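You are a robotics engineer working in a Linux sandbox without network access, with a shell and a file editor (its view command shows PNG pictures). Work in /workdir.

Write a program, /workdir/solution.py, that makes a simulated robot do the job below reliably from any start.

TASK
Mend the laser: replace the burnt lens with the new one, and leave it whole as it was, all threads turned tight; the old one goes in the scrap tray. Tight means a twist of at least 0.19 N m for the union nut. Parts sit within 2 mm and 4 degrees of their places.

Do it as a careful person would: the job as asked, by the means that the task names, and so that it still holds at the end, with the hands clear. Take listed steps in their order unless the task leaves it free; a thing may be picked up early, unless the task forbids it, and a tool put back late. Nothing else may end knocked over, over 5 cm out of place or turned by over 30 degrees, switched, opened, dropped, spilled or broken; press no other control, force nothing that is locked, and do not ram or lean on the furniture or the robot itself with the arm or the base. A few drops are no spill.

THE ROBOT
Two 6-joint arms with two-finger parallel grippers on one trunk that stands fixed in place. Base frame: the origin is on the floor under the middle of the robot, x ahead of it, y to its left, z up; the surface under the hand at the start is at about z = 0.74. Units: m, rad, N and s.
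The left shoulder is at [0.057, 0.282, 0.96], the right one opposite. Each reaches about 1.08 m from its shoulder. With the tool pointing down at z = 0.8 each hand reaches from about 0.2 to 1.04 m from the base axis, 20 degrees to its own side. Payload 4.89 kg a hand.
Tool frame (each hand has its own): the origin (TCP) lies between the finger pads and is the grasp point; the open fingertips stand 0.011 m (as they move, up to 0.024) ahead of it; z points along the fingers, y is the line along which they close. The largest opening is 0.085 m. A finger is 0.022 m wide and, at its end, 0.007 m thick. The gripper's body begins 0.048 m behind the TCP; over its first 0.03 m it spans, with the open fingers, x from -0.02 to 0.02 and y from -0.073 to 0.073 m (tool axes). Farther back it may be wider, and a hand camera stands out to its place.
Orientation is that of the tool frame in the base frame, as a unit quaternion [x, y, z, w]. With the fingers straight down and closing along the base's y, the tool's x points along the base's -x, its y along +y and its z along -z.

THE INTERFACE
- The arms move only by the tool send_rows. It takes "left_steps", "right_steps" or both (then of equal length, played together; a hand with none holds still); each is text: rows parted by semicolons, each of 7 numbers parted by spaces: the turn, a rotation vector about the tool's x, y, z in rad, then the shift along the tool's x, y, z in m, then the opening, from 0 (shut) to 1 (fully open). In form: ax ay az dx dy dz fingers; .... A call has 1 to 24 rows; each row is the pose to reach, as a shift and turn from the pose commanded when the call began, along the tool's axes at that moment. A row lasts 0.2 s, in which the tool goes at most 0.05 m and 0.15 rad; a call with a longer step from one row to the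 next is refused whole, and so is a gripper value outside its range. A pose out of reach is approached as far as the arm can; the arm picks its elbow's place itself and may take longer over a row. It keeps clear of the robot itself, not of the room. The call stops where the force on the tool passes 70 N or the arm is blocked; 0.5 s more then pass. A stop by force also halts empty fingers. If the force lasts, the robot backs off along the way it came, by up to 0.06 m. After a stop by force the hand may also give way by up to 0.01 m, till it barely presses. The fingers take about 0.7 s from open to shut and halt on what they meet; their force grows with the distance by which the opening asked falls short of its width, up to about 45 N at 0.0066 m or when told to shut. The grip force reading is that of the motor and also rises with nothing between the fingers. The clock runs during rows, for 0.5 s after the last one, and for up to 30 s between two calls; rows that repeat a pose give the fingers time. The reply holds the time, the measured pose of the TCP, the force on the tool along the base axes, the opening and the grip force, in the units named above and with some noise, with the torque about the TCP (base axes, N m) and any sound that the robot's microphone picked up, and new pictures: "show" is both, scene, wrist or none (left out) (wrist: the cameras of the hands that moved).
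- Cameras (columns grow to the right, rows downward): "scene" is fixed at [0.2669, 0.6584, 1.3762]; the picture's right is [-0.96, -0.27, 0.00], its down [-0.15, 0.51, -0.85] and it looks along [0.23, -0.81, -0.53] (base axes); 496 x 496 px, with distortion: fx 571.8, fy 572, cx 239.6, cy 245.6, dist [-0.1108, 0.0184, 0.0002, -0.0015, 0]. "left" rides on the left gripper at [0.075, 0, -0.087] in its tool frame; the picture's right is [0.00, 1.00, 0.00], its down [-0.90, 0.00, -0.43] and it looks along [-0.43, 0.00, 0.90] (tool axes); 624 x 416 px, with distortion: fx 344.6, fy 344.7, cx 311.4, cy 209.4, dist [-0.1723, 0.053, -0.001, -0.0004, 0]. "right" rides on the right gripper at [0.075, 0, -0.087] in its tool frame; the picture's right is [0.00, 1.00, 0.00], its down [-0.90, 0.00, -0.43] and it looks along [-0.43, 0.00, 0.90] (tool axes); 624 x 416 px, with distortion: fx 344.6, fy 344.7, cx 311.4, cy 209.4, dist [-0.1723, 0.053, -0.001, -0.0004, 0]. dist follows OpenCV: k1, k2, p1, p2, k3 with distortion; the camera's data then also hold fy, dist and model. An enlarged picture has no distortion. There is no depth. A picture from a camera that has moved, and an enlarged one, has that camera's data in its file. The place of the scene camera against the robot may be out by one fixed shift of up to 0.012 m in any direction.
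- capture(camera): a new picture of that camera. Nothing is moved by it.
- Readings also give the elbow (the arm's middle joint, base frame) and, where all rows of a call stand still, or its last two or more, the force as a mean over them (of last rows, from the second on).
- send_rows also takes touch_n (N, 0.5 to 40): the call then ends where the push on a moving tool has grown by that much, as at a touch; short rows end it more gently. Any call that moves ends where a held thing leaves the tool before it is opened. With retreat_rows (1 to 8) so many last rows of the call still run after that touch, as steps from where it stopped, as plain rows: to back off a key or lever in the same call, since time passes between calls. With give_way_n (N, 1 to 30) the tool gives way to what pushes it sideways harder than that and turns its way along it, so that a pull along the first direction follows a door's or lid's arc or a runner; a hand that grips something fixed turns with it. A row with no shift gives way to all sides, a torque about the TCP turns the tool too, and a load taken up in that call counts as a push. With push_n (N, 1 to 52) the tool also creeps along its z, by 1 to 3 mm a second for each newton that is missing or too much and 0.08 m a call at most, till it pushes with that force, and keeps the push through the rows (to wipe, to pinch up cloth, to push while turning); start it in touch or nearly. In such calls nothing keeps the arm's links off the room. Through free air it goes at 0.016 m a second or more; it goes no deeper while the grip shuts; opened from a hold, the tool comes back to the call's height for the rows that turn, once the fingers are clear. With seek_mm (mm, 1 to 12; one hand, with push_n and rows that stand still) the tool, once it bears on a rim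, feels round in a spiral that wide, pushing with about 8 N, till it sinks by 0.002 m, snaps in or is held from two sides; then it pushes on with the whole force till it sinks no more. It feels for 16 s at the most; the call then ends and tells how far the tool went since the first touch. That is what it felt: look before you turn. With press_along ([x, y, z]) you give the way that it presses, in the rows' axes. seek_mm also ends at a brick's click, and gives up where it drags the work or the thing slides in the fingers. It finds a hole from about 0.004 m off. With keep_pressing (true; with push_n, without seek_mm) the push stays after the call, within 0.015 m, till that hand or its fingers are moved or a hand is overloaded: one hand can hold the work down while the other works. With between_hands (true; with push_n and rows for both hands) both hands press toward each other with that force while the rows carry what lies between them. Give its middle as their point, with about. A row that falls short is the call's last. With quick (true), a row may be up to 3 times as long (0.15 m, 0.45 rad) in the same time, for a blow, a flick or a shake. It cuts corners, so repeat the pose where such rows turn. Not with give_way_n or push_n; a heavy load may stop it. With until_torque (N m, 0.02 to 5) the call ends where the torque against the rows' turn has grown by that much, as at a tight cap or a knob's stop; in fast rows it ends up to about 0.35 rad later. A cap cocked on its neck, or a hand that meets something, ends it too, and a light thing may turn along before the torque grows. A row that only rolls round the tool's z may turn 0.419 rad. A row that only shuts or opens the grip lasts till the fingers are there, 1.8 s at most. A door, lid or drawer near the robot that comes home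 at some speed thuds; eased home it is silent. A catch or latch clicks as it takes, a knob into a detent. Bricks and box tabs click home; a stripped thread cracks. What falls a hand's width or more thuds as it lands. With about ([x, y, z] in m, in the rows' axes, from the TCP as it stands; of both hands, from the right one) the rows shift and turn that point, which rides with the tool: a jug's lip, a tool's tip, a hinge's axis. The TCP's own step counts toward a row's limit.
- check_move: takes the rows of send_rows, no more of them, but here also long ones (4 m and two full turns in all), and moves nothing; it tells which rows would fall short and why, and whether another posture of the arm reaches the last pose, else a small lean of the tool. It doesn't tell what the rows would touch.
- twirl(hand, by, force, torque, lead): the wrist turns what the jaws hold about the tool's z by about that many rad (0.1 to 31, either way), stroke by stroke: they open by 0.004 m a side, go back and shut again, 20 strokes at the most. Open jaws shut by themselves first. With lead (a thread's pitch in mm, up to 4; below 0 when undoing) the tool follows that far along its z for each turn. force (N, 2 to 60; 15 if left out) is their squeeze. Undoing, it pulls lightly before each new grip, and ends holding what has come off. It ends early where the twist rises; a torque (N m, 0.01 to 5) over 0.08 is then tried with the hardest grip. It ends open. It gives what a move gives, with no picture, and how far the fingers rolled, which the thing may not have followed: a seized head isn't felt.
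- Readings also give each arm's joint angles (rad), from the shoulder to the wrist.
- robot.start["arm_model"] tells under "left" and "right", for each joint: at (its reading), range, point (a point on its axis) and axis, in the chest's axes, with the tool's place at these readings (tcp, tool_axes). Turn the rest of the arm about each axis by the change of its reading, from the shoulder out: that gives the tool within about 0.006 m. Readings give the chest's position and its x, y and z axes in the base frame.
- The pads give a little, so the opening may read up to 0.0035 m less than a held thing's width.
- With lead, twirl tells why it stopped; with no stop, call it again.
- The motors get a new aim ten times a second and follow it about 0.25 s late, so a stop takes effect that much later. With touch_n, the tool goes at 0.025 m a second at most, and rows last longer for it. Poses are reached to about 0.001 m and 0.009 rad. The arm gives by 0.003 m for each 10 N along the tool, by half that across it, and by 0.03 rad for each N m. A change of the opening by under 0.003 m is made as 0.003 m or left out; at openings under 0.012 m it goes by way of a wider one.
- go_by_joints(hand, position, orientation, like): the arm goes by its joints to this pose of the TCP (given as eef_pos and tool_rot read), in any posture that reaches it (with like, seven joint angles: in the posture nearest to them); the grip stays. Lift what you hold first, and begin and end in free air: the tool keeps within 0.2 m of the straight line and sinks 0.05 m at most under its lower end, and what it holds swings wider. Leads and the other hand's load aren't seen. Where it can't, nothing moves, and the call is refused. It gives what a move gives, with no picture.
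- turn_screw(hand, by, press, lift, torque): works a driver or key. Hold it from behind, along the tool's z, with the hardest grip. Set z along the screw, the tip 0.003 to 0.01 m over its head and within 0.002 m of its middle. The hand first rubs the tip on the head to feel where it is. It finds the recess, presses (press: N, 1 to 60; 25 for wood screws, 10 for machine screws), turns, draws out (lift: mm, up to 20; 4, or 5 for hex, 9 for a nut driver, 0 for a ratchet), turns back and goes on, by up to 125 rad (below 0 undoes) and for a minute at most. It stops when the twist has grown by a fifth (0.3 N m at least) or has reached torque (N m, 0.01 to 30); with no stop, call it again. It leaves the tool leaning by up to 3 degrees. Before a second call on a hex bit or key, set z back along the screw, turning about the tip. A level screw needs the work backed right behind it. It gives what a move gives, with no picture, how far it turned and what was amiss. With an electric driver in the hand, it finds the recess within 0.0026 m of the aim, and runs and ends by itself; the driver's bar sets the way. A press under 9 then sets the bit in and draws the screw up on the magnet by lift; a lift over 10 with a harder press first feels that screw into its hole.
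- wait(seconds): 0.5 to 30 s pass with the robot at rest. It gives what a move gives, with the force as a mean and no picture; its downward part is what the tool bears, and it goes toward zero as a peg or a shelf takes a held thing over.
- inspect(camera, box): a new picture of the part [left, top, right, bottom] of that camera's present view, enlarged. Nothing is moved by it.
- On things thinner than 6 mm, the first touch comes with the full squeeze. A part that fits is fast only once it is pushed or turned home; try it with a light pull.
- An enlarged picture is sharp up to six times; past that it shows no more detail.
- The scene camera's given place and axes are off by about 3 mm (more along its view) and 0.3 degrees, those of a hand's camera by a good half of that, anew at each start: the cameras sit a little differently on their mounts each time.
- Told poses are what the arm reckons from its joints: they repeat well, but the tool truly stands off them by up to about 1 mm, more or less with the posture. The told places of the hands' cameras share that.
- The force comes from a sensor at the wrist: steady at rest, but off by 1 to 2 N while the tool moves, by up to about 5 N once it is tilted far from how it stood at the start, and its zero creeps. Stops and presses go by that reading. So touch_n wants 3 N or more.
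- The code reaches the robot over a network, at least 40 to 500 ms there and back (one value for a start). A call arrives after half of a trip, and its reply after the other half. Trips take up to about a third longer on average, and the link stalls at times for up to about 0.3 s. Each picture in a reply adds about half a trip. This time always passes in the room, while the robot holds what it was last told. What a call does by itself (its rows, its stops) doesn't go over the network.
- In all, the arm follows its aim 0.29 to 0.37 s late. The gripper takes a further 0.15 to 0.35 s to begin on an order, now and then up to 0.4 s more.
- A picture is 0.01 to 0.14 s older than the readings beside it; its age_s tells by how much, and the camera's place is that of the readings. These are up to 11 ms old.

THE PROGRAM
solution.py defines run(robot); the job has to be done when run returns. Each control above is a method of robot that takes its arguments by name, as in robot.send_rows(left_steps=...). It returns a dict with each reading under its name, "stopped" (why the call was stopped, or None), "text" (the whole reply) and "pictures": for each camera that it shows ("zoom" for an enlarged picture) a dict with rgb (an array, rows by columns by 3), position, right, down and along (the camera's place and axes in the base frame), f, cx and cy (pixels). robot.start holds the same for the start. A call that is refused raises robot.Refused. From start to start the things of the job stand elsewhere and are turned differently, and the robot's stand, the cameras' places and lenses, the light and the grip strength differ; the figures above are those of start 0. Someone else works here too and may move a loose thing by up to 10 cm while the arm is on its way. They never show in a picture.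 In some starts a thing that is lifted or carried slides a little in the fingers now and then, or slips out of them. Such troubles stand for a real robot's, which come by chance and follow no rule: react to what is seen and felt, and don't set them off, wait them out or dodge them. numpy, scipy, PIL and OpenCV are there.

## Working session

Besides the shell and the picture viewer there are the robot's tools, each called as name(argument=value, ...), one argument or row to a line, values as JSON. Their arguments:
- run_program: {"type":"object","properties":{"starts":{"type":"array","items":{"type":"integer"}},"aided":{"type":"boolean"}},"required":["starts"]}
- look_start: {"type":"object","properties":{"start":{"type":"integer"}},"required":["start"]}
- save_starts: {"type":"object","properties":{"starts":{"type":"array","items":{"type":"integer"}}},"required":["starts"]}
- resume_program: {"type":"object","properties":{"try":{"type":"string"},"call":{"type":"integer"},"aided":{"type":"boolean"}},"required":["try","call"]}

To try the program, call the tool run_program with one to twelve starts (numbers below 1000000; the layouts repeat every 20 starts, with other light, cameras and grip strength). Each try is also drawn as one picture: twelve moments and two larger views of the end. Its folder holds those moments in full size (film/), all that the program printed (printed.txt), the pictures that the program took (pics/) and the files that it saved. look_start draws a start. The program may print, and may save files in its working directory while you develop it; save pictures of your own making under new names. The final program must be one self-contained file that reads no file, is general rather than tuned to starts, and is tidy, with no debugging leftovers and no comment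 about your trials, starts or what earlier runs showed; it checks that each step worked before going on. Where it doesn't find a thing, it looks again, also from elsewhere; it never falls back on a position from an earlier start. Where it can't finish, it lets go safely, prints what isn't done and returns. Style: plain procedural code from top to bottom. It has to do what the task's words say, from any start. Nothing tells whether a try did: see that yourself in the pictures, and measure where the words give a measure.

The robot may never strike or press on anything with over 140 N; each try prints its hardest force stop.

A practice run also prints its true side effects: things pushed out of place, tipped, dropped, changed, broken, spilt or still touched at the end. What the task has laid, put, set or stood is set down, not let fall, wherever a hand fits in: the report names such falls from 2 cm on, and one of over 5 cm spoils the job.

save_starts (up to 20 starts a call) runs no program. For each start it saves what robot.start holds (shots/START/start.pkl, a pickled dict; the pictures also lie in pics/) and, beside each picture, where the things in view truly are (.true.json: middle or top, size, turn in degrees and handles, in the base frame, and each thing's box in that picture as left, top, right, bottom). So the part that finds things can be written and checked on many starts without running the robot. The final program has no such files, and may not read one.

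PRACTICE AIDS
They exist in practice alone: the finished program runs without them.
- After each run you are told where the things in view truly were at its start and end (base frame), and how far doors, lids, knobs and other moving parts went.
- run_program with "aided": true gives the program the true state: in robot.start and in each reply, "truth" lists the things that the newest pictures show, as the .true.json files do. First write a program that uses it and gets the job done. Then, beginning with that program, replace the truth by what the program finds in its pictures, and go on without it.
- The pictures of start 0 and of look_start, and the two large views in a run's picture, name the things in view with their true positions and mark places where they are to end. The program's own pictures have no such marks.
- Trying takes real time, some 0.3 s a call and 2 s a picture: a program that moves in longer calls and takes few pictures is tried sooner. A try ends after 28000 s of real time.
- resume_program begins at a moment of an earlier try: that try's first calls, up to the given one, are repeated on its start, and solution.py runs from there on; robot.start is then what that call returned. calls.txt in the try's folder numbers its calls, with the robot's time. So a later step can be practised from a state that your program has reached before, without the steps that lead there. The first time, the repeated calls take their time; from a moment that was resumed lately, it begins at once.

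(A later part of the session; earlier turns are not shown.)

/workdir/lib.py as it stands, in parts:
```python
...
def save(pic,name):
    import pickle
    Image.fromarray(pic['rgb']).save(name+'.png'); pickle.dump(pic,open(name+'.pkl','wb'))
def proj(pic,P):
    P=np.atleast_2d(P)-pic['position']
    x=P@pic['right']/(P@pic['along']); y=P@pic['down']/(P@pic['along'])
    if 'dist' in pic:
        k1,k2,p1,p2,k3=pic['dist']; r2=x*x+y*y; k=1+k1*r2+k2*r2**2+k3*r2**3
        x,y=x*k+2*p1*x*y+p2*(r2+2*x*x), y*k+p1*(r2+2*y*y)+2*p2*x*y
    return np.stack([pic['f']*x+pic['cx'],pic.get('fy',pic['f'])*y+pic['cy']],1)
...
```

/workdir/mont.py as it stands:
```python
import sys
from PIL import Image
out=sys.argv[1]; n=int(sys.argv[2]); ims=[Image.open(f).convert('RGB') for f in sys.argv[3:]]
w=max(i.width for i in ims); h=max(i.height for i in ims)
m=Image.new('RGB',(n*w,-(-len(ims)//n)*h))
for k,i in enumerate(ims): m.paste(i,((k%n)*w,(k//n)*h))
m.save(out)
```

resume_program(
  try="runs/010_start16",
  call=82,
  aided=true,
)

```text
start 16: the program ran to its end; ended at 154 s after 5 calls; force stops 0; side effects: none; picture: runs/011_start16/film.png
truly, at the start (base frame, m): new lens middle [0.471, 0.146, 0.748], turned -126.0 degrees; outer cone middle [0.48, 0.015, 0.876], turned -90.0 degrees; union nut middle [0.48, 0.015, 0.839], turned -90.0 degrees; scrap tray top [0.462, -0.139, 0.744], turned 79.0 degrees; nozzle tip middle [0.405, 0.262, 0.756], turned 90.0 degrees; nozzle tip middle [0.405, 0.312, 0.756], turned 90.0 degrees; blue tray middle [0.555, 0.358, 0.757], turned -90.0 degrees; nozzle tip middle [0.355, 0.262, 0.756], turned 90.0 degrees; nozzle tip middle [0.355, 0.312, 0.756], turned 90.0 degrees; black sample mount middle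 [0.5, -0.25, 0.75], turned -90.0 degrees; scrap tray middle [0.462, -0.139, 0.752], turned -101.0 degrees; green sample mount middle [0.39, -0.25, 0.75], turned -90.0 degrees; sample box left back ear middle [0.549, -0.339, 0.741], turned to 0.0 degrees (shut 90.0, open 0.0); sample box left side middle [0.453, -0.339, 0.741], turned to 0.0 degrees (shut 90.0, open 0.0); sample box left lid wing middle [0.643, -0.348, 0.741], turned to 0.0 degrees (shut 90.0, open 0.0)
truly, at the end (base frame, m): new lens middle [0.471, 0.146, 0.748], turned -126.0 degrees; seal ring middle [0.37, 0.134, 0.747], turned -90.0 degrees; powder ring middle [0.37, 0.134, 0.758], turned -90.0 degrees; inner cone middle [0.37, 0.134, 0.78], turned -90.0 degrees; outer cone middle [0.37, 0.134, 0.789], turned -90.0 degrees; union nut middle [0.329, 0.015, 0.775], turned -11.0 degrees; burnt lens middle [0.462, -0.132, 0.752], turned -90.0 degrees; scrap tray top [0.462, -0.139, 0.744], turned 79.0 degrees; scrap tray middle [0.462, -0.139, 0.752], turned -101.0 degrees; black sample mount middle [0.5, -0.25, 0.75], turned -90.0 degrees; green sample mount middle [0.39, -0.25, 0.75], turned -90.0 degrees; sample box left side middle [0.453, -0.339, 0.741], turned to 0.0 degrees (shut 90.0, open 0.0); sample box left back ear middle [0.549, -0.339, 0.741], turned to 0.0 degrees (shut 90.0, open 0.0); sample box left front ear middle [0.356, -0.339, 0.741], turned to 0.0 degrees (shut 90.0, open 0.0); sample box left lid wing middle [0.643, -0.348, 0.741], turned to 0.0 degrees (shut 90.0, open 0.0); sample box middle [0.453, -0.45, 0.741], turned -90.0 degrees
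truly, parts that move: sample box left back ear turns from 90 (shut) to 0 (open) degrees: 0 at the start, 0 to 0 on the way, 0 at the end; sample box left side turns from 90 (shut) to 0 (open) degrees: 0 at the start, 0 to 0 on the way, 0 at the end; sample box left lid wing turns from 90 (shut) to 0 (open) degrees: 0 at the start, 0 to 0 on the way, 0 at the end; sample box left front ear turns from 90 (shut) to 0 (open) degrees: 0 at the start, 0 to 0 on the way, 0 at the end; sample box back wall turns from 90 (shut) to 0 (open) degrees: -0 at the start, -0 to -0 on the way, -0 at the end; sample box front wall turns from 90 (shut) to 0 (open) degrees: -0 at the start, -0 to -0 on the way, -0 at the end; sample box wall top turns from 90 (shut) to 0 (open) degrees: 0 at the start, 0 to 0 on the way, 0 at the end; sample box inner wall turns from 90 (shut) to 0 (open) degrees: 0 at the start, 0 to 0 on the way, 0 at the end
: [0.4615, -0.1395, 0.7688] right_tool_rot: [-0.001, 1.0, -0.002, 0.002] right_ft_force: [0.3, -0.1, 0.1] right_wrist_torque: [0.04, -0.01, 0.01] right_width: 0.044 right_grasp_force: 33.1 right_joint angles: [0.335, 0.417, 0.0, 2.194, 2.613, 1.574, 0.333] right_elbow: [0.22, -0.3571, 1.3491] right joints allow a turn about the  stopped in row 7 (right hand): the force on the tool changed by as much as was asked; the commanded pose now lies on the row's line, as far along as the tool got
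   T burnt lens ([0.462, -0.139, 0.752], -90.0, 0)
 t 151.6 pos [0.4614, -0.1395, 0.7687] cmd [ 0.4615 -0.1395  0.7688] F [0.0, -0.3, -0.4] T [0.04, -0.01, 0.01] w 0.0601 gf 0.2 stop None
   T burnt lens ([0.462, -0.131, 0.753], -90.0, 4)
 t 153.4 pos [0.4616, -0.1394, 0.7987] cmd [ 0.4615 -0.1395  0.7988] F [-0.5, -0.3, -0.5] T [0.04, -0.07, -0.01] w 0.0601 gf 0.0 stop None
   T burnt lens ([0.462, -0.132, 0.752], -90.0, 0)
```

```bash
cd /workdir
cat > prof.py <<'EOF'
import pickle,sys
from lib import *
def overlay(f,c,circles,out,scale=3,box=None,shift=(0,0)):
    pic=pickle.load(open(f,'rb')); im=pic['rgb']
    im=np.clip(255*(im/255.)**0.7,0,255).astype(np.uint8)
    im=cv2.resize(im,None,fx=scale,fy=scale,interpolation=cv2.INTER_CUBIC)
    a=np.linspace(0,2*np.pi,48,endpoint=False)
    for r,z in circles:
        uv=proj(pic,np.c_[c[0]+r*np.cos(a),c[1]+r*np.sin(a),z+0*a])+shift
        for u,v in (uv+0.5)*scale-0.5: cv2.circle(im,(int(round(u)),int(round(v))),1,(0,255,0),-1)
    if box: im=im[box[1]*scale:box[3]*scale,box[0]*scale:box[2]*scale]
    Image.fromarray(im).save(out)
if __name__=='__main__':
    overlay('runs/007_start9/p3.pkl',(0.48,0.065),[(0.022,0.815),(0.022,0.827),(0.0145,0.827),(0.0135,0.831),(0.0105,0.831)],'v/1.png',4,(230,190,390,350))
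    overlay('runs/006_start9/above.pkl',(0.48,0.065),[(0.022,0.869),(0.018,0.869),(0.006,0.893),(0.003,0.893)],'v/2.png',5,(247,130,375,258))
    overlay('runs/003_start9/a.pkl',(0.48,0.065),[(0.029,0.874),(0.019,0.875),(0.029,0.804),(0.006,0.893),(0.003,0.893)],'v/3.png',4,(230,110,390,270))
    overlay('runs/007_start9/p9.pkl',(0.439,0.191),[(0.029,0.98),(0.019,0.981),(0.029,0.91)],'v/4.png',2,(150,96,470,416))
EOF
python3 prof.py; python3 mont.py v/a.png 2 v/{1,2,3,4}.png
```

```text
(no output)
```

View /workdir/v/a.png

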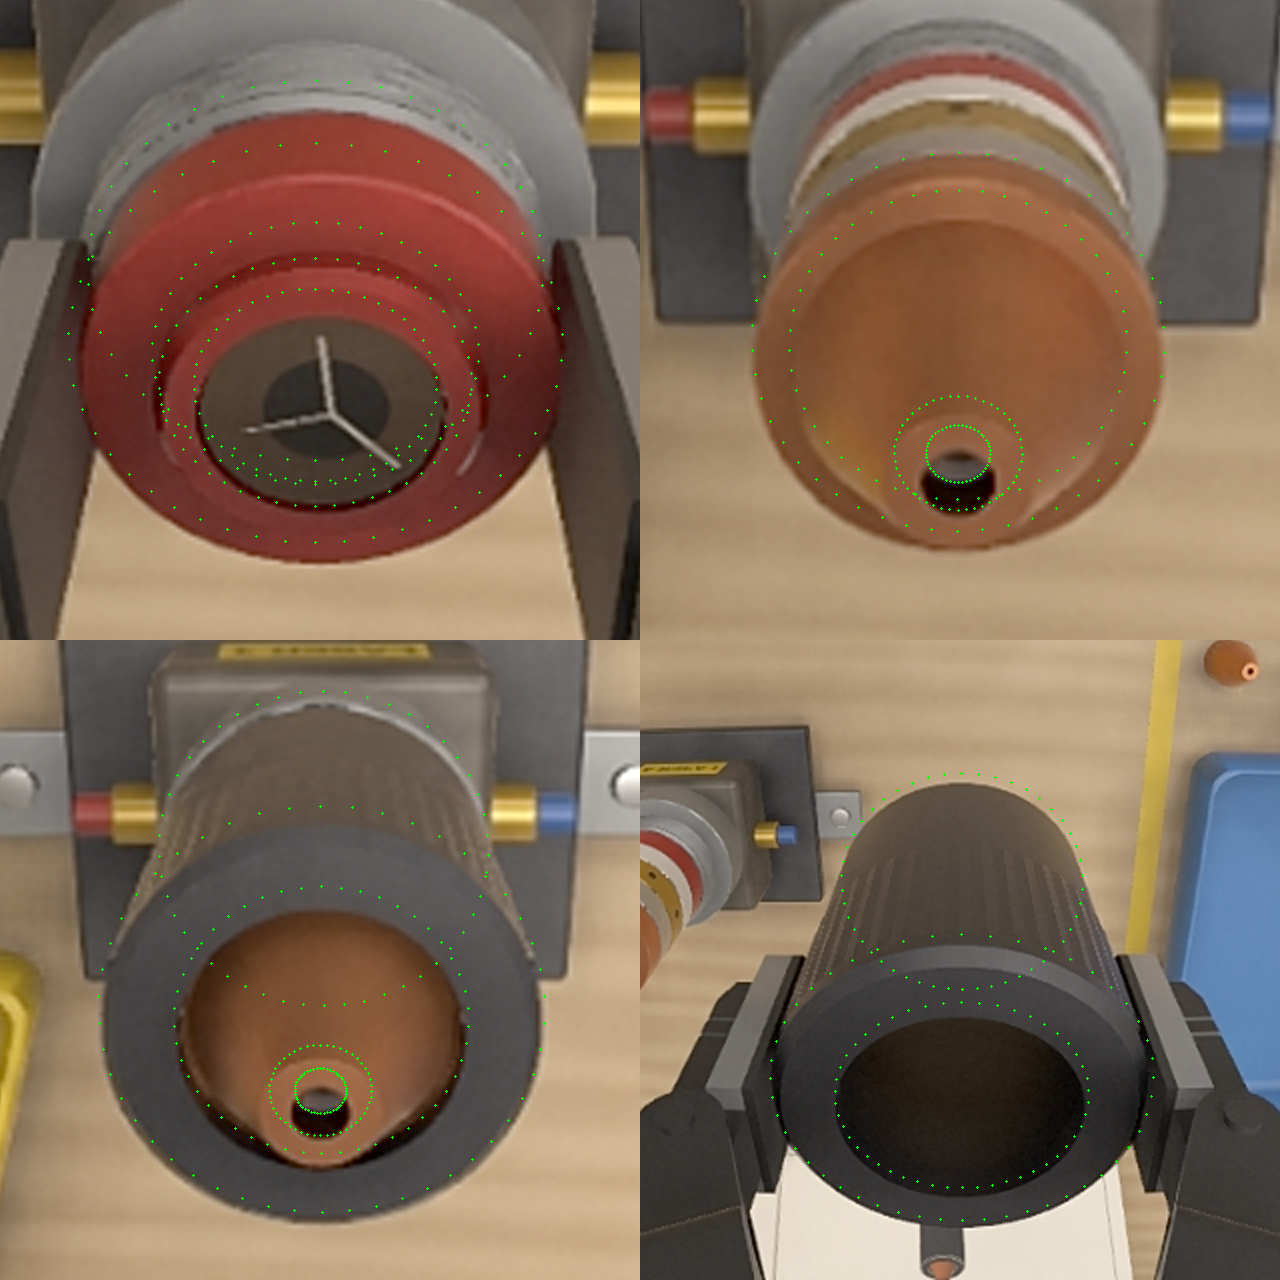

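```bash
cd /workdir && ls && cat lib.py && cat hack1.py
```

```text
__pycache__
hack1.py
lib.py
mont.py
pics
prof.py
runs
shots
solution.py
start0
v
import numpy as np, cv2
from scipy.spatial.transform import Rotation as Rot
from PIL import Image
DOWN = Rot.from_quat([0,1,0,0])
def down(yaw, pitch=0.0):
    return Rot.from_euler('z', yaw)*Rot.from_euler('y', -pitch)*DOWN
class Arm:
    def __init__(s, robot, hand):
        s.robot=robot; s.hand=hand
        s.p=np.array(robot.start[hand+'_eef_pos'],float); s.R=Rot.from_quat(robot.start[hand+'_tool_rot']); s.g=min(1,robot.start[hand+'_width']/0.085)
        s.last=robot.start
    def sync(s,r):
        s.p=np.array(r[s.hand+'_eef_pos'],float); s.R=Rot.from_quat(r[s.hand+'_tool_rot']); s.last=r
    def move(s,p=None,R=None,g=None,step=0.04,astep=0.14,hold=0,nmin=1,**kw):
        p=s.p if p is None else np.array(p,float); R=s.R if R is None else R; g=s.g if g is None else g
        d=p-s.p; rv=(s.R.inv()*R).as_rotvec()
        n=max(nmin,int(np.ceil(np.linalg.norm(d)/step)),int(np.ceil(np.linalg.norm(rv)/astep)))
        poses=[(s.p+d*k/n, s.R*Rot.from_rotvec(rv*k/n)) for k in range(1,n+1)]+[(p,R)]*hold
        while poses:
            ch,poses=poses[:24],poses[24:]
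            rows=[]
            for q,Q in ch:
                a=(s.R.inv()*Q).as_rotvec(); t=s.R.inv().apply(q-s.p)
                rows.append(' '.join('%.5f'%v for v in [*a,*t,g]))
            r=s.robot.send_rows(**{s.hand+'_steps':';'.join(rows)},**kw)
            s.g=g; s.last=r
            if r['stopped']:
                s.sync(r); return r
            s.p,s.R=ch[-1]
        return r
    def rep(s,tag=''):
        r=s.last;h=s.hand
        print(tag,'t',r['clock'],'pos',r[h+'_eef_pos'],'cmd',np.round(s.p,4),'F',r[h+'_ft_force'],'T',r[h+'_wrist_torque'],'w',r[h+'_width'],'gf',r[h+'_grasp_force'],'stop',r['stopped'])
def save(pic,name):
    import pickle
    Image.fromarray(pic['rgb']).save(name+'.png'); pickle.dump(pic,open(name+'.pkl','wb'))
def proj(pic,P):
    P=np.atleast_2d(P)-pic['position']
    x=P@pic['right']/(P@pic['along']); y=P@pic['down']/(P@pic['along'])
    if 'dist' in pic:
        k1,k2,p1,p2,k3=pic['dist']; r2=x*x+y*y; k=1+k1*r2+k2*r2**2+k3*r2**3
        x,y=x*k+2*p1*x*y+p2*(r2+2*x*x), y*k+p1*(r2+2*y*y)+2*p2*x*y
    return np.stack([pic['f']*x+pic['cx'],pic.get('fy',pic['f'])*y+pic['cy']],1)
def tr(r, words=('lens','nut','cone','ring','insul','spacer')):
    t=r.get('truth') or []
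    if isinstance(t,dict): t=t.get('things',[])
    return {o['name']:o for o in t if any(w in o['name'] for w in words) or words==()}
def ptr(r,tag=''):
    t=r.get('truth') or []
    if isinstance(t,dict): t=t.get('things',[])
    for o in t:
        if any(w in o['name'] for w in ('sample','nozzle tip','leaflet','blue')): continue
        print('   ',tag,o['name'],o.get('centre',o.get('top')),o.get('size'),o.get('yaw'),o.get('tilt'),o.get('foot_top_z'))
def extra(r):
    return [l for l in r['text'].split('\n') if not l.startswith(('left_','right_','chest','clock'))]
import sys; sys.path.insert(0,'/workdir')
from lib import *
def run(robot):
    K={}
    def upd(r):
        t=r.get('truth') or []
        if isinstance(t,dict): t=t.get('things',[])
        for o in t:
            if 'centre' not in o: continue
            K[o['name']]=o
    upd(robot.start)
    c=np.array(K['union nut']['centre'][:2])
    L=Arm(robot,'left'); L.move([0.45,0.5,1.12])
    A=Arm(robot,'right')
    upd(A.move([c[0]-0.03,c[1],1.05],down(0),show='both'))
    xy=lambda n: np.array(K[n]['centre'][:2])
    def obst(skip=()):
        o=[(*c,0.032,0.895),(*c,0.05,0.79)]
        for n,r in (('union nut',0.029),('outer cone',0.022),('new lens',0.022),('scrap tray',0.07)):
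            if n not in skip: o.append((*xy(n),r,K[n]['foot_top_z'][1]))
        return o
    def clear(p,yaw,skip):
        S=[(0,s*y,z,r) for s in(-1,1) for y,z,r in((0.038,0.01,0.011),(0.045,-0.015,0.012),(0.055,-0.04,0.014),(0.058,-0.065,0.016))]+[(0,0,-0.09,0.045),(0.075,0,-0.087,0.03),(0.045,0,-0.1,0.02)]
        S=np.array(S); P=down(yaw).apply(S[:,:3])+p; d=[]
        for x,y,r,top in obst(skip):
            h=np.hypot(P[:,0]-x,P[:,1]-y)-r; v=P[:,2]-top
            d.append((np.where((h>0)&(v>0),np.hypot(h,v),np.maximum(h,v))-S[:,3]).min())
        if 'head leaflet' in K:
            l=K['head leaflet']; a=np.radians(l['yaw']+90); u=(P[:,:2]-l['centre'][:2])@[np.cos(a),np.sin(a)]+0.0965
            d.append((-u*0.82+(P[:,2]-0.74)*0.57-S[:,3]).min())
        return min(d)
    def best(p,skip):
        ys=np.radians(np.arange(-120,181,10)); s=[min(clear(np.array(p),y,skip),0.025)-0.002*abs(y) for y in ys]
        k=int(np.argmax(s)); return ys[k],s[k]
    def spot():
        C=[c+[x,y] for x in np.arange(-0.15,0.07,0.02) for y in np.arange(-0.18,0.17,0.02)]
        def sc(p):
            d=min(np.hypot(p[0]-x,p[1]-y)-r for x,y,r,t in obst()+[(*c,0.08,0)])
            return min(d,0.07)+best([*p,0.765],())[1]-0.05*np.linalg.norm(p-c) if d>0.03 else -1
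        return max(C,key=sc)
    def held(tag,n):
        r=robot.capture(camera='right'); upd(r); t=tr(r).get(n)
        print(tag,'t',A.last['clock'],'w',A.last['right_width'],'Fz',A.last['right_ft_force'][2],n,t and (np.round(A.R.inv().apply(np.array(t['centre'])-A.last['right_eef_pos'])*1000,1),t['tilt']),[e for e in extra(A.last) if 'joints allow' not in e])
        if A.last['right_width']<0.03 or any('left the' in e for e in extra(A.last)):
            for cam in ('scene','right'): r=robot.capture(camera=cam); ptr(r)
            raise SystemExit
    def over(p,yaw,z=0.93):
        A.move([*A.p[:2],max(z,A.p[2])])
        y0=(A.R*DOWN.inv()).as_euler('zyx')[0]
        if y0<-2.3: y0+=2*np.pi
        if abs(y0-yaw)>2.5: A.move(R=down((y0+yaw)/2))
        return A.move([*p,z],down(yaw))
    def look(n,z,skip):
        for k in range(3):
            p=xy(n); y,s=best([*p,z],skip); over(p,y); upd(robot.capture(camera='right'))
            if np.linalg.norm(xy(n)-p)<0.002: return xy(n),y
            print('MOVED',n,p,xy(n),A.last['clock'])
    def roll(y1,dz,step=0.4,**kw):
        y0=(A.R*DOWN.inv()).as_euler('zyx')[0]
        n=int(np.ceil(abs(y1-y0)/step)); rows=['0 0 %.5f 0 0 %.5f %.3f'%(-(y1-y0)*k/n,-dz*k/n,A.g) for k in range(1,n+1)]
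        r=robot.send_rows(right_steps=';'.join(rows),**kw); A.last=r
        if r['stopped']: A.sync(r)
        else: A.R=down(y1); A.p=A.p+[0,0,dz]
        return r
    try:
        over(c,-1.5,0.95); A.move([*c,0.862],step=0.03)
        for k in range(12):
            A.move(g=0,hold=2)
            if k==0:
                for j in range(4): roll(-1.5+0.04*(j+1),0); print('break',A.last['right_wrist_torque'][2])
            roll(1.64,0.00075); z=A.p[2]
            if k>=4:
                r=A.move(A.p+[0,0,0.004],step=0.002,hold=1); print('pull',k,r['right_ft_force'],r['right_wrist_torque'])
                if r['right_eef_pos'][2]>z+0.0025: break
                A.move([*c,z])
            A.move(g=0.85,hold=1); roll(-1.5,0)
        N=spot(); y,_=best([*N,0.8],('union nut',))
        A.move([*c,0.97],step=0.015); held('lift','union nut'); over(N,y,0.97); held('carry','union nut'); A.move([*N,0.81]); held('low','union nut')
        A.move([*N,0.785],step=0.004,touch_n=4); A.move(g=0.9,hold=2); A.move([*N,0.93]); upd(robot.capture(camera='right'))
        P=spot(); y,_=best([*P,0.765],('outer cone',))
        over(c,y); A.move([*c,0.8515],step=0.03); A.move(g=0,hold=2); A.move([*c,0.87],step=0.01); held('lift','outer cone'); over(P,y); held('carry','outer cone'); A.move([*P,0.775]); held('low','outer cone')
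        A.move([*P,0.755],step=0.003,touch_n=5); A.move(g=0.75,hold=2); A.move([*P,0.93]); upd(robot.capture(camera='right'))
        over(c,0); upd(robot.capture(camera='right')); y,_=best([*xy('scrap tray'),0.768],('scrap tray',)); over(c,y)
        A.move([*c,0.839],step=0.03); A.move(g=0,hold=2); A.move([*c,0.86],step=0.01); held('lift','burnt lens')
        p,y=look('scrap tray',0.768,('scrap tray',)); held('carry','burnt lens'); A.move([*p,0.78]); held('low','burnt lens')
        A.move([*p,0.76],step=0.003,touch_n=4); A.move(g=0.7,hold=2)
        p,y=look('new lens',0.7645,('new lens',)); A.move([*p,0.79]); held('above','new lens'); A.move([*p,0.7645],step=0.02); A.move(g=0,hold=2); A.move([*p,0.79]); held('lift','new lens')
        over(c,y); held('carry','new lens'); A.move([*c,0.847]); held('low','new lens'); A.move([*c,0.83],step=0.002,touch_n=5); held('down','new lens'); A.move(g=0.75,hold=2)
        p,y=look('outer cone',0.7645,('outer cone','new lens')); A.move([*p,0.7645],step=0.03); A.move(g=0,hold=2); A.move([*p,0.79]); held('lift','outer cone')
        over(c,y); held('carry','outer cone'); A.move([*c,0.86]); held('low','outer cone'); A.move([*c,0.843],step=0.002,touch_n=7); held('down','outer cone'); A.move(g=0.9,hold=2); A.move([*c,0.93]); upd(robot.capture(camera='right'))
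        p,y=look('union nut',0.8,('union nut',)); A.move([*p,0.798],step=0.03); A.move(g=0,hold=2); A.move([*p,0.82]); held('lift','union nut')
        over(c,1.5,0.97); held('carry','union nut'); A.move([*c,0.855],step=0.004,touch_n=5); held('down','union nut')
    except SystemExit: pass
```

View /workdir/start0/pics/000_scene.png

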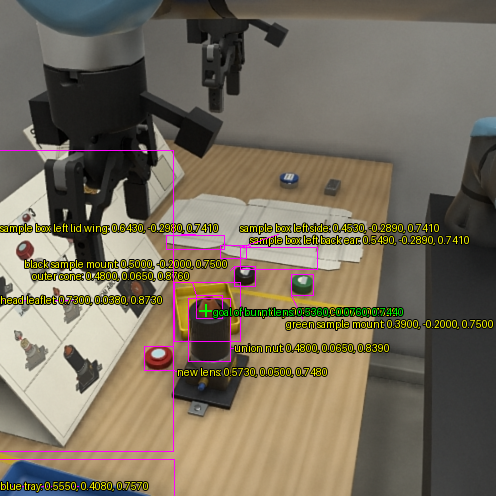

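```bash
cd /workdir && ls runs && ls runs/010_start14/pics | head -40 && cat mont.py && python3 mont.py v/m.png 3 runs/010_start8/pics/00[1-9]_right.png runs/010_start8/pics/01[0-2]_right.png
```

```text
002_start0
003_start9
004_start9
005_start9
006_start9
007_start9
008_start9
009_start0
009_start1
009_start2
009_start3
009_start5
009_start7
010_start10
010_start11
010_start12
010_start13
010_start14
010_start15
010_start16
010_start4
010_start6
010_start8
011_start16
000_left.json
000_left.png
000_right.json
000_right.png
000_scene.json
000_scene.png
002_right.json
002_right.png
002_scene.json
002_scene.png
054_right.json
054_right.png
058_right.json
058_right.png
059_scene.json
059_scene.png
060_right.json
060_right.png
import sys
from PIL import Image
out=sys.argv[1]; n=int(sys.argv[2]); ims=[Image.open(f).convert('RGB') for f in sys.argv[3:]]
w=max(i.width for i in ims); h=max(i.height for i in ims)
m=Image.new('RGB',(n*w,-(-len(ims)//n)*h))
for k,i in enumerate(ims): m.paste(i,((k%n)*w,(k//n)*h))
m.save(out)Traceback (most recent call last):
  File "/workdir/mont.py", line 3, in <module>
    out=sys.argv[1]; n=int(sys.argv[2]); ims=[Image.open(f).convert('RGB') for f in sys.argv[3:]]
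                                              ~~~~~~~~~~^^^
    fp = builtins.open(filename, "rb")
FileNotFoundError: [Errno 2] No such file or directory: 'runs/010_start8/pics/01[0-2]_right.png'
```

View /workdir/v/m.png

```text
The path /workdir/v/m.png does not exist. Please provide a valid path.
```

```bash
cd /workdir && python3 mont.py v/m.png 3 $(ls runs/010_start8/pics/*_right.png | head -15); cat runs/010_start8/pics/002_right.json; cat shots/3/*right*.true.json 2>/dev/null | head -c 1500; ls shots/3 shots/3/*
```

```text
{"position": [0.3251, 0.0153, 1.1367], "right": [0.0013, 1.0, -0.003], "down": [0.9023, 0.0001, 0.4311], "along": [0.4311, -0.0033, -0.9023], "f": 344.6, "cx": 311.4, "cy": 209.4, "fy": 344.7, "dist": [-0.1723, 0.053, -0.001, -0.0004, 0], "model": "radial", "age_s": 0.094}shots/3/start.pkl

shots/3:
pics
start.pkl

shots/3/pics:
000_left.json
000_left.png
000_left.true.json
000_right.json
000_right.png
000_right.true.json
000_scene.json
000_scene.png
000_scene.true.json
```

View /workdir/v/m.png

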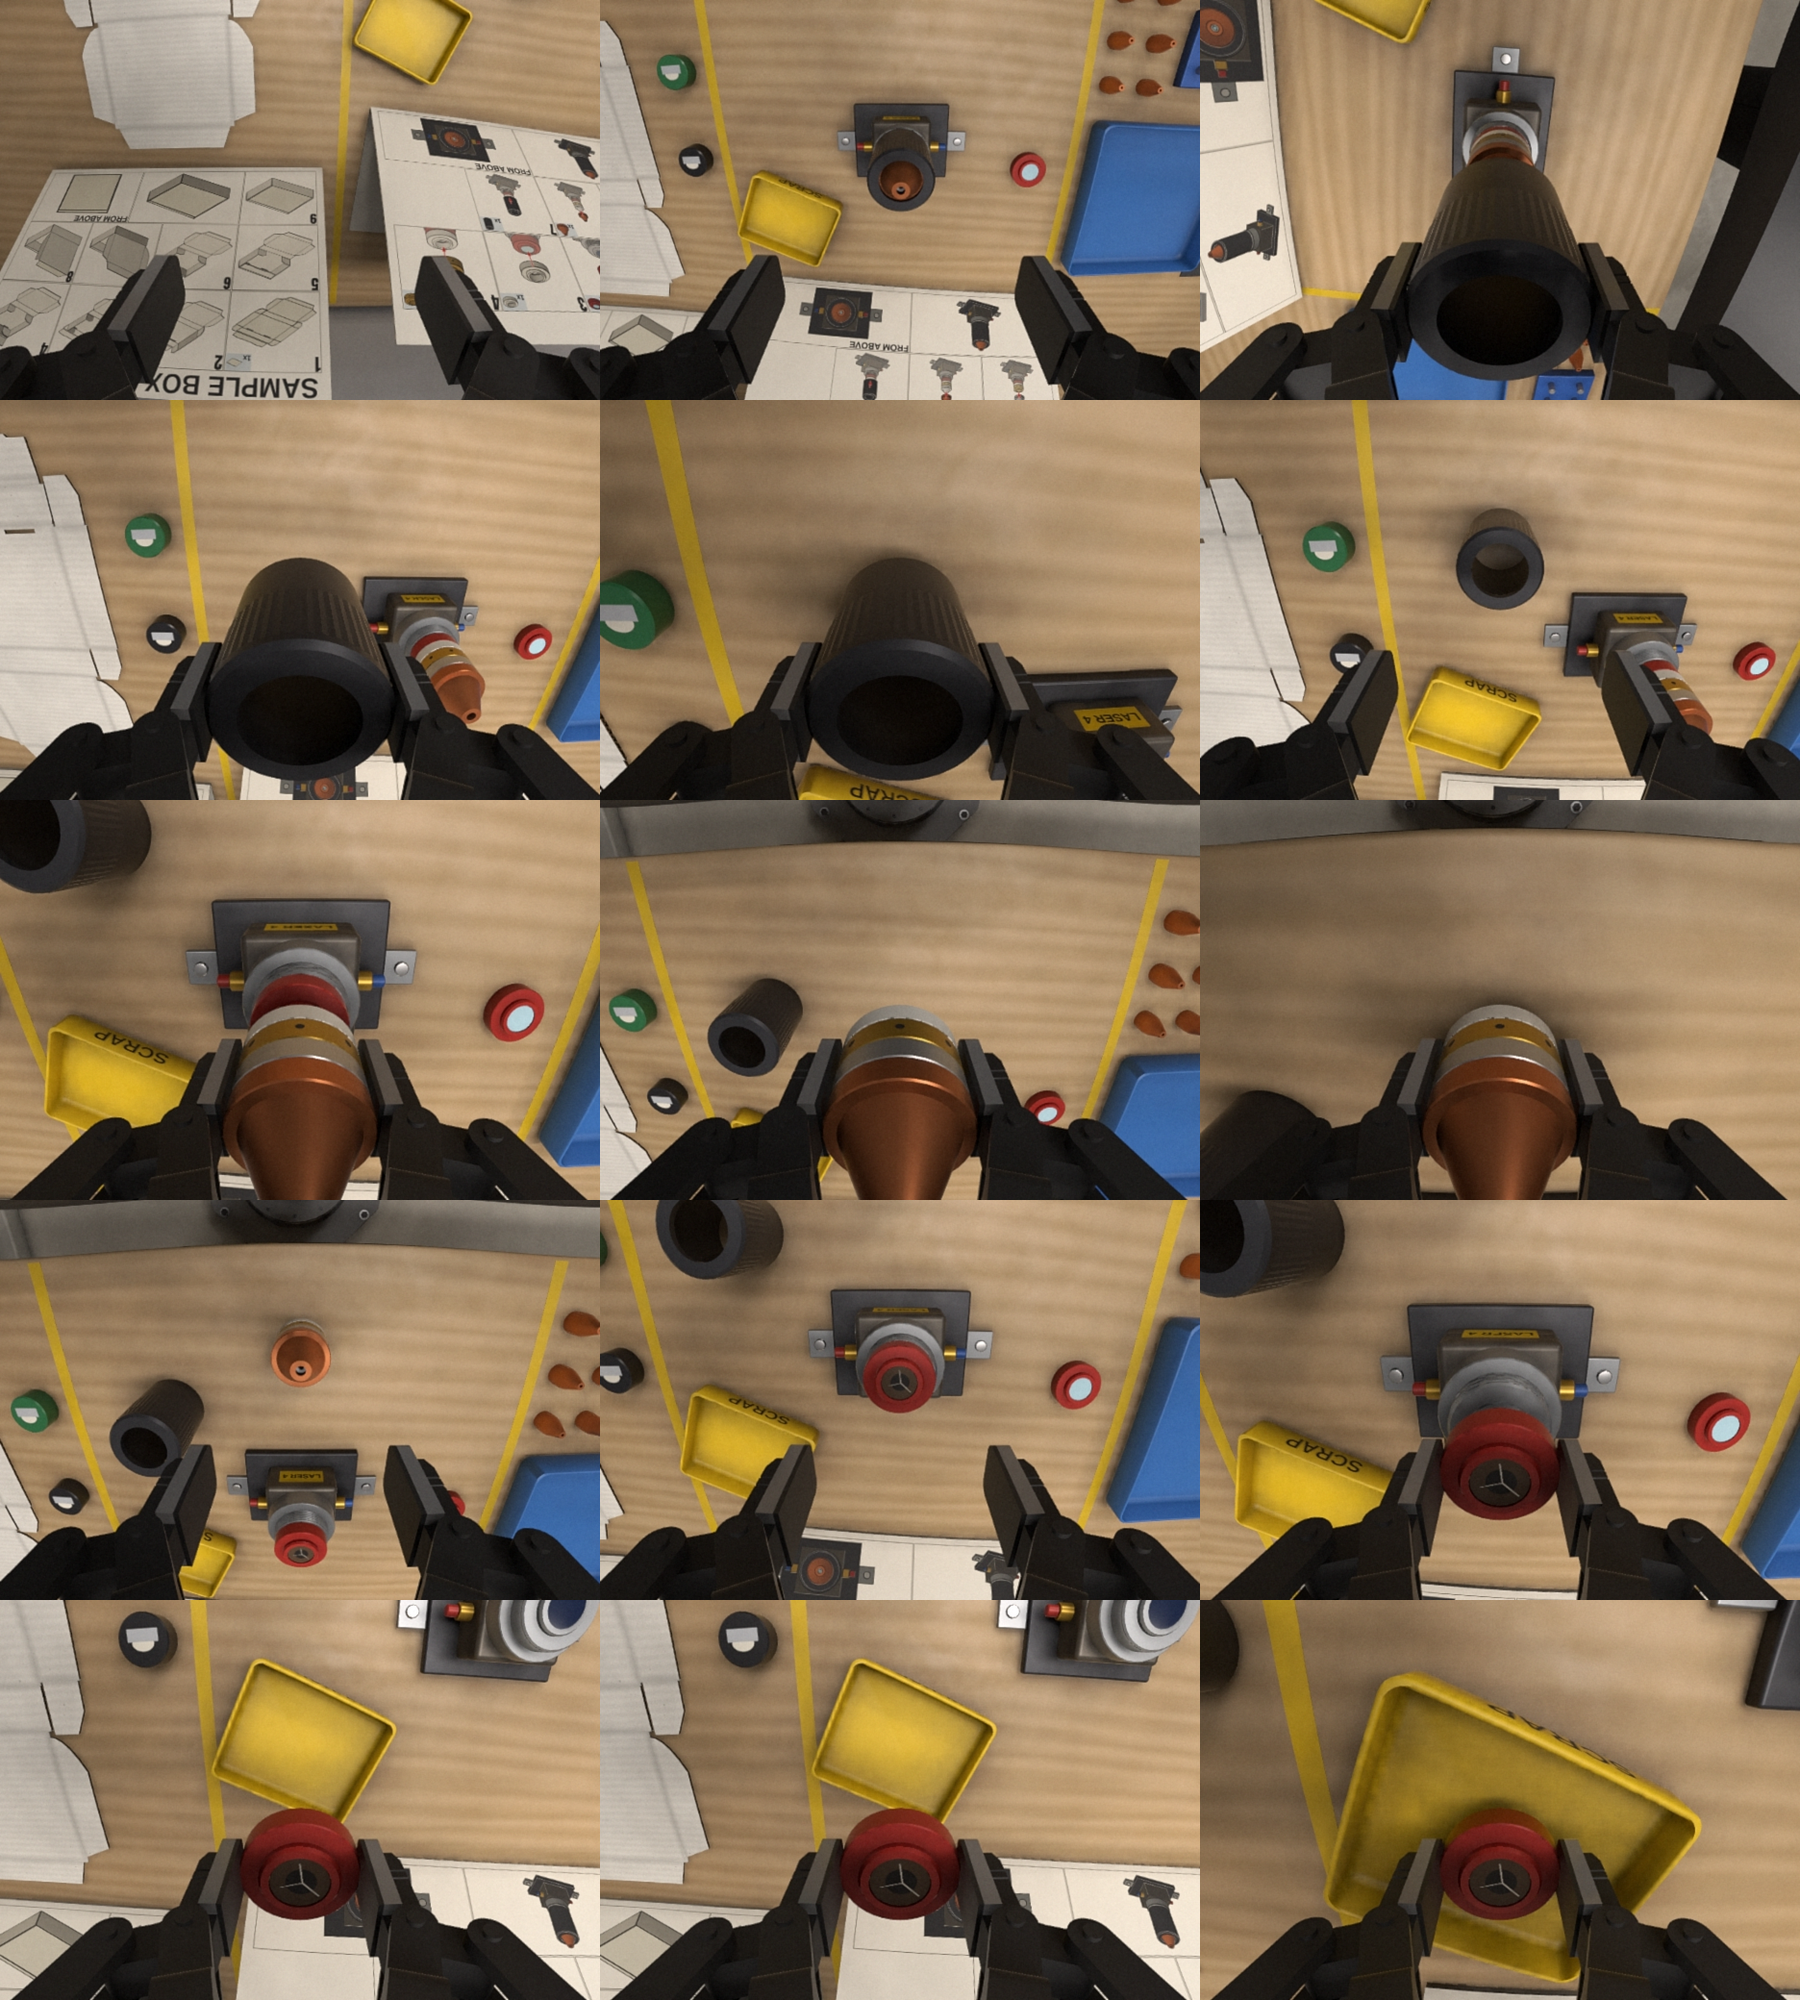

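```bash
cd /workdir && python3 mont.py v/m.png 4 $(ls runs/009*/pics/002_right.png runs/010*/pics/002_right.png) && python3 -c "
from PIL import Image
i=Image.open('v/m.png'); i.resize((i.width*3//4,i.height*3//4),Image.LANCZOS).save('v/m.png')"; ls runs/009*/pics/002_right.png runs/010*/pics/002_right.png | tr '\n' ' '
```

```text
runs/009_start0/pics/002_right.png runs/009_start1/pics/002_right.png runs/009_start2/pics/002_right.png runs/009_start3/pics/002_right.png runs/009_start5/pics/002_right.png runs/009_start7/pics/002_right.png runs/010_start10/pics/002_right.png runs/010_start11/pics/002_right.png runs/010_start12/pics/002_right.png runs/010_start13/pics/002_right.png runs/010_start14/pics/002_right.png runs/010_start15/pics/002_right.png runs/010_start16/pics/002_right.png runs/010_start4/pics/002_right.png runs/010_start6/pics/002_right.png runs/010_start8/pics/002_right.png 
```

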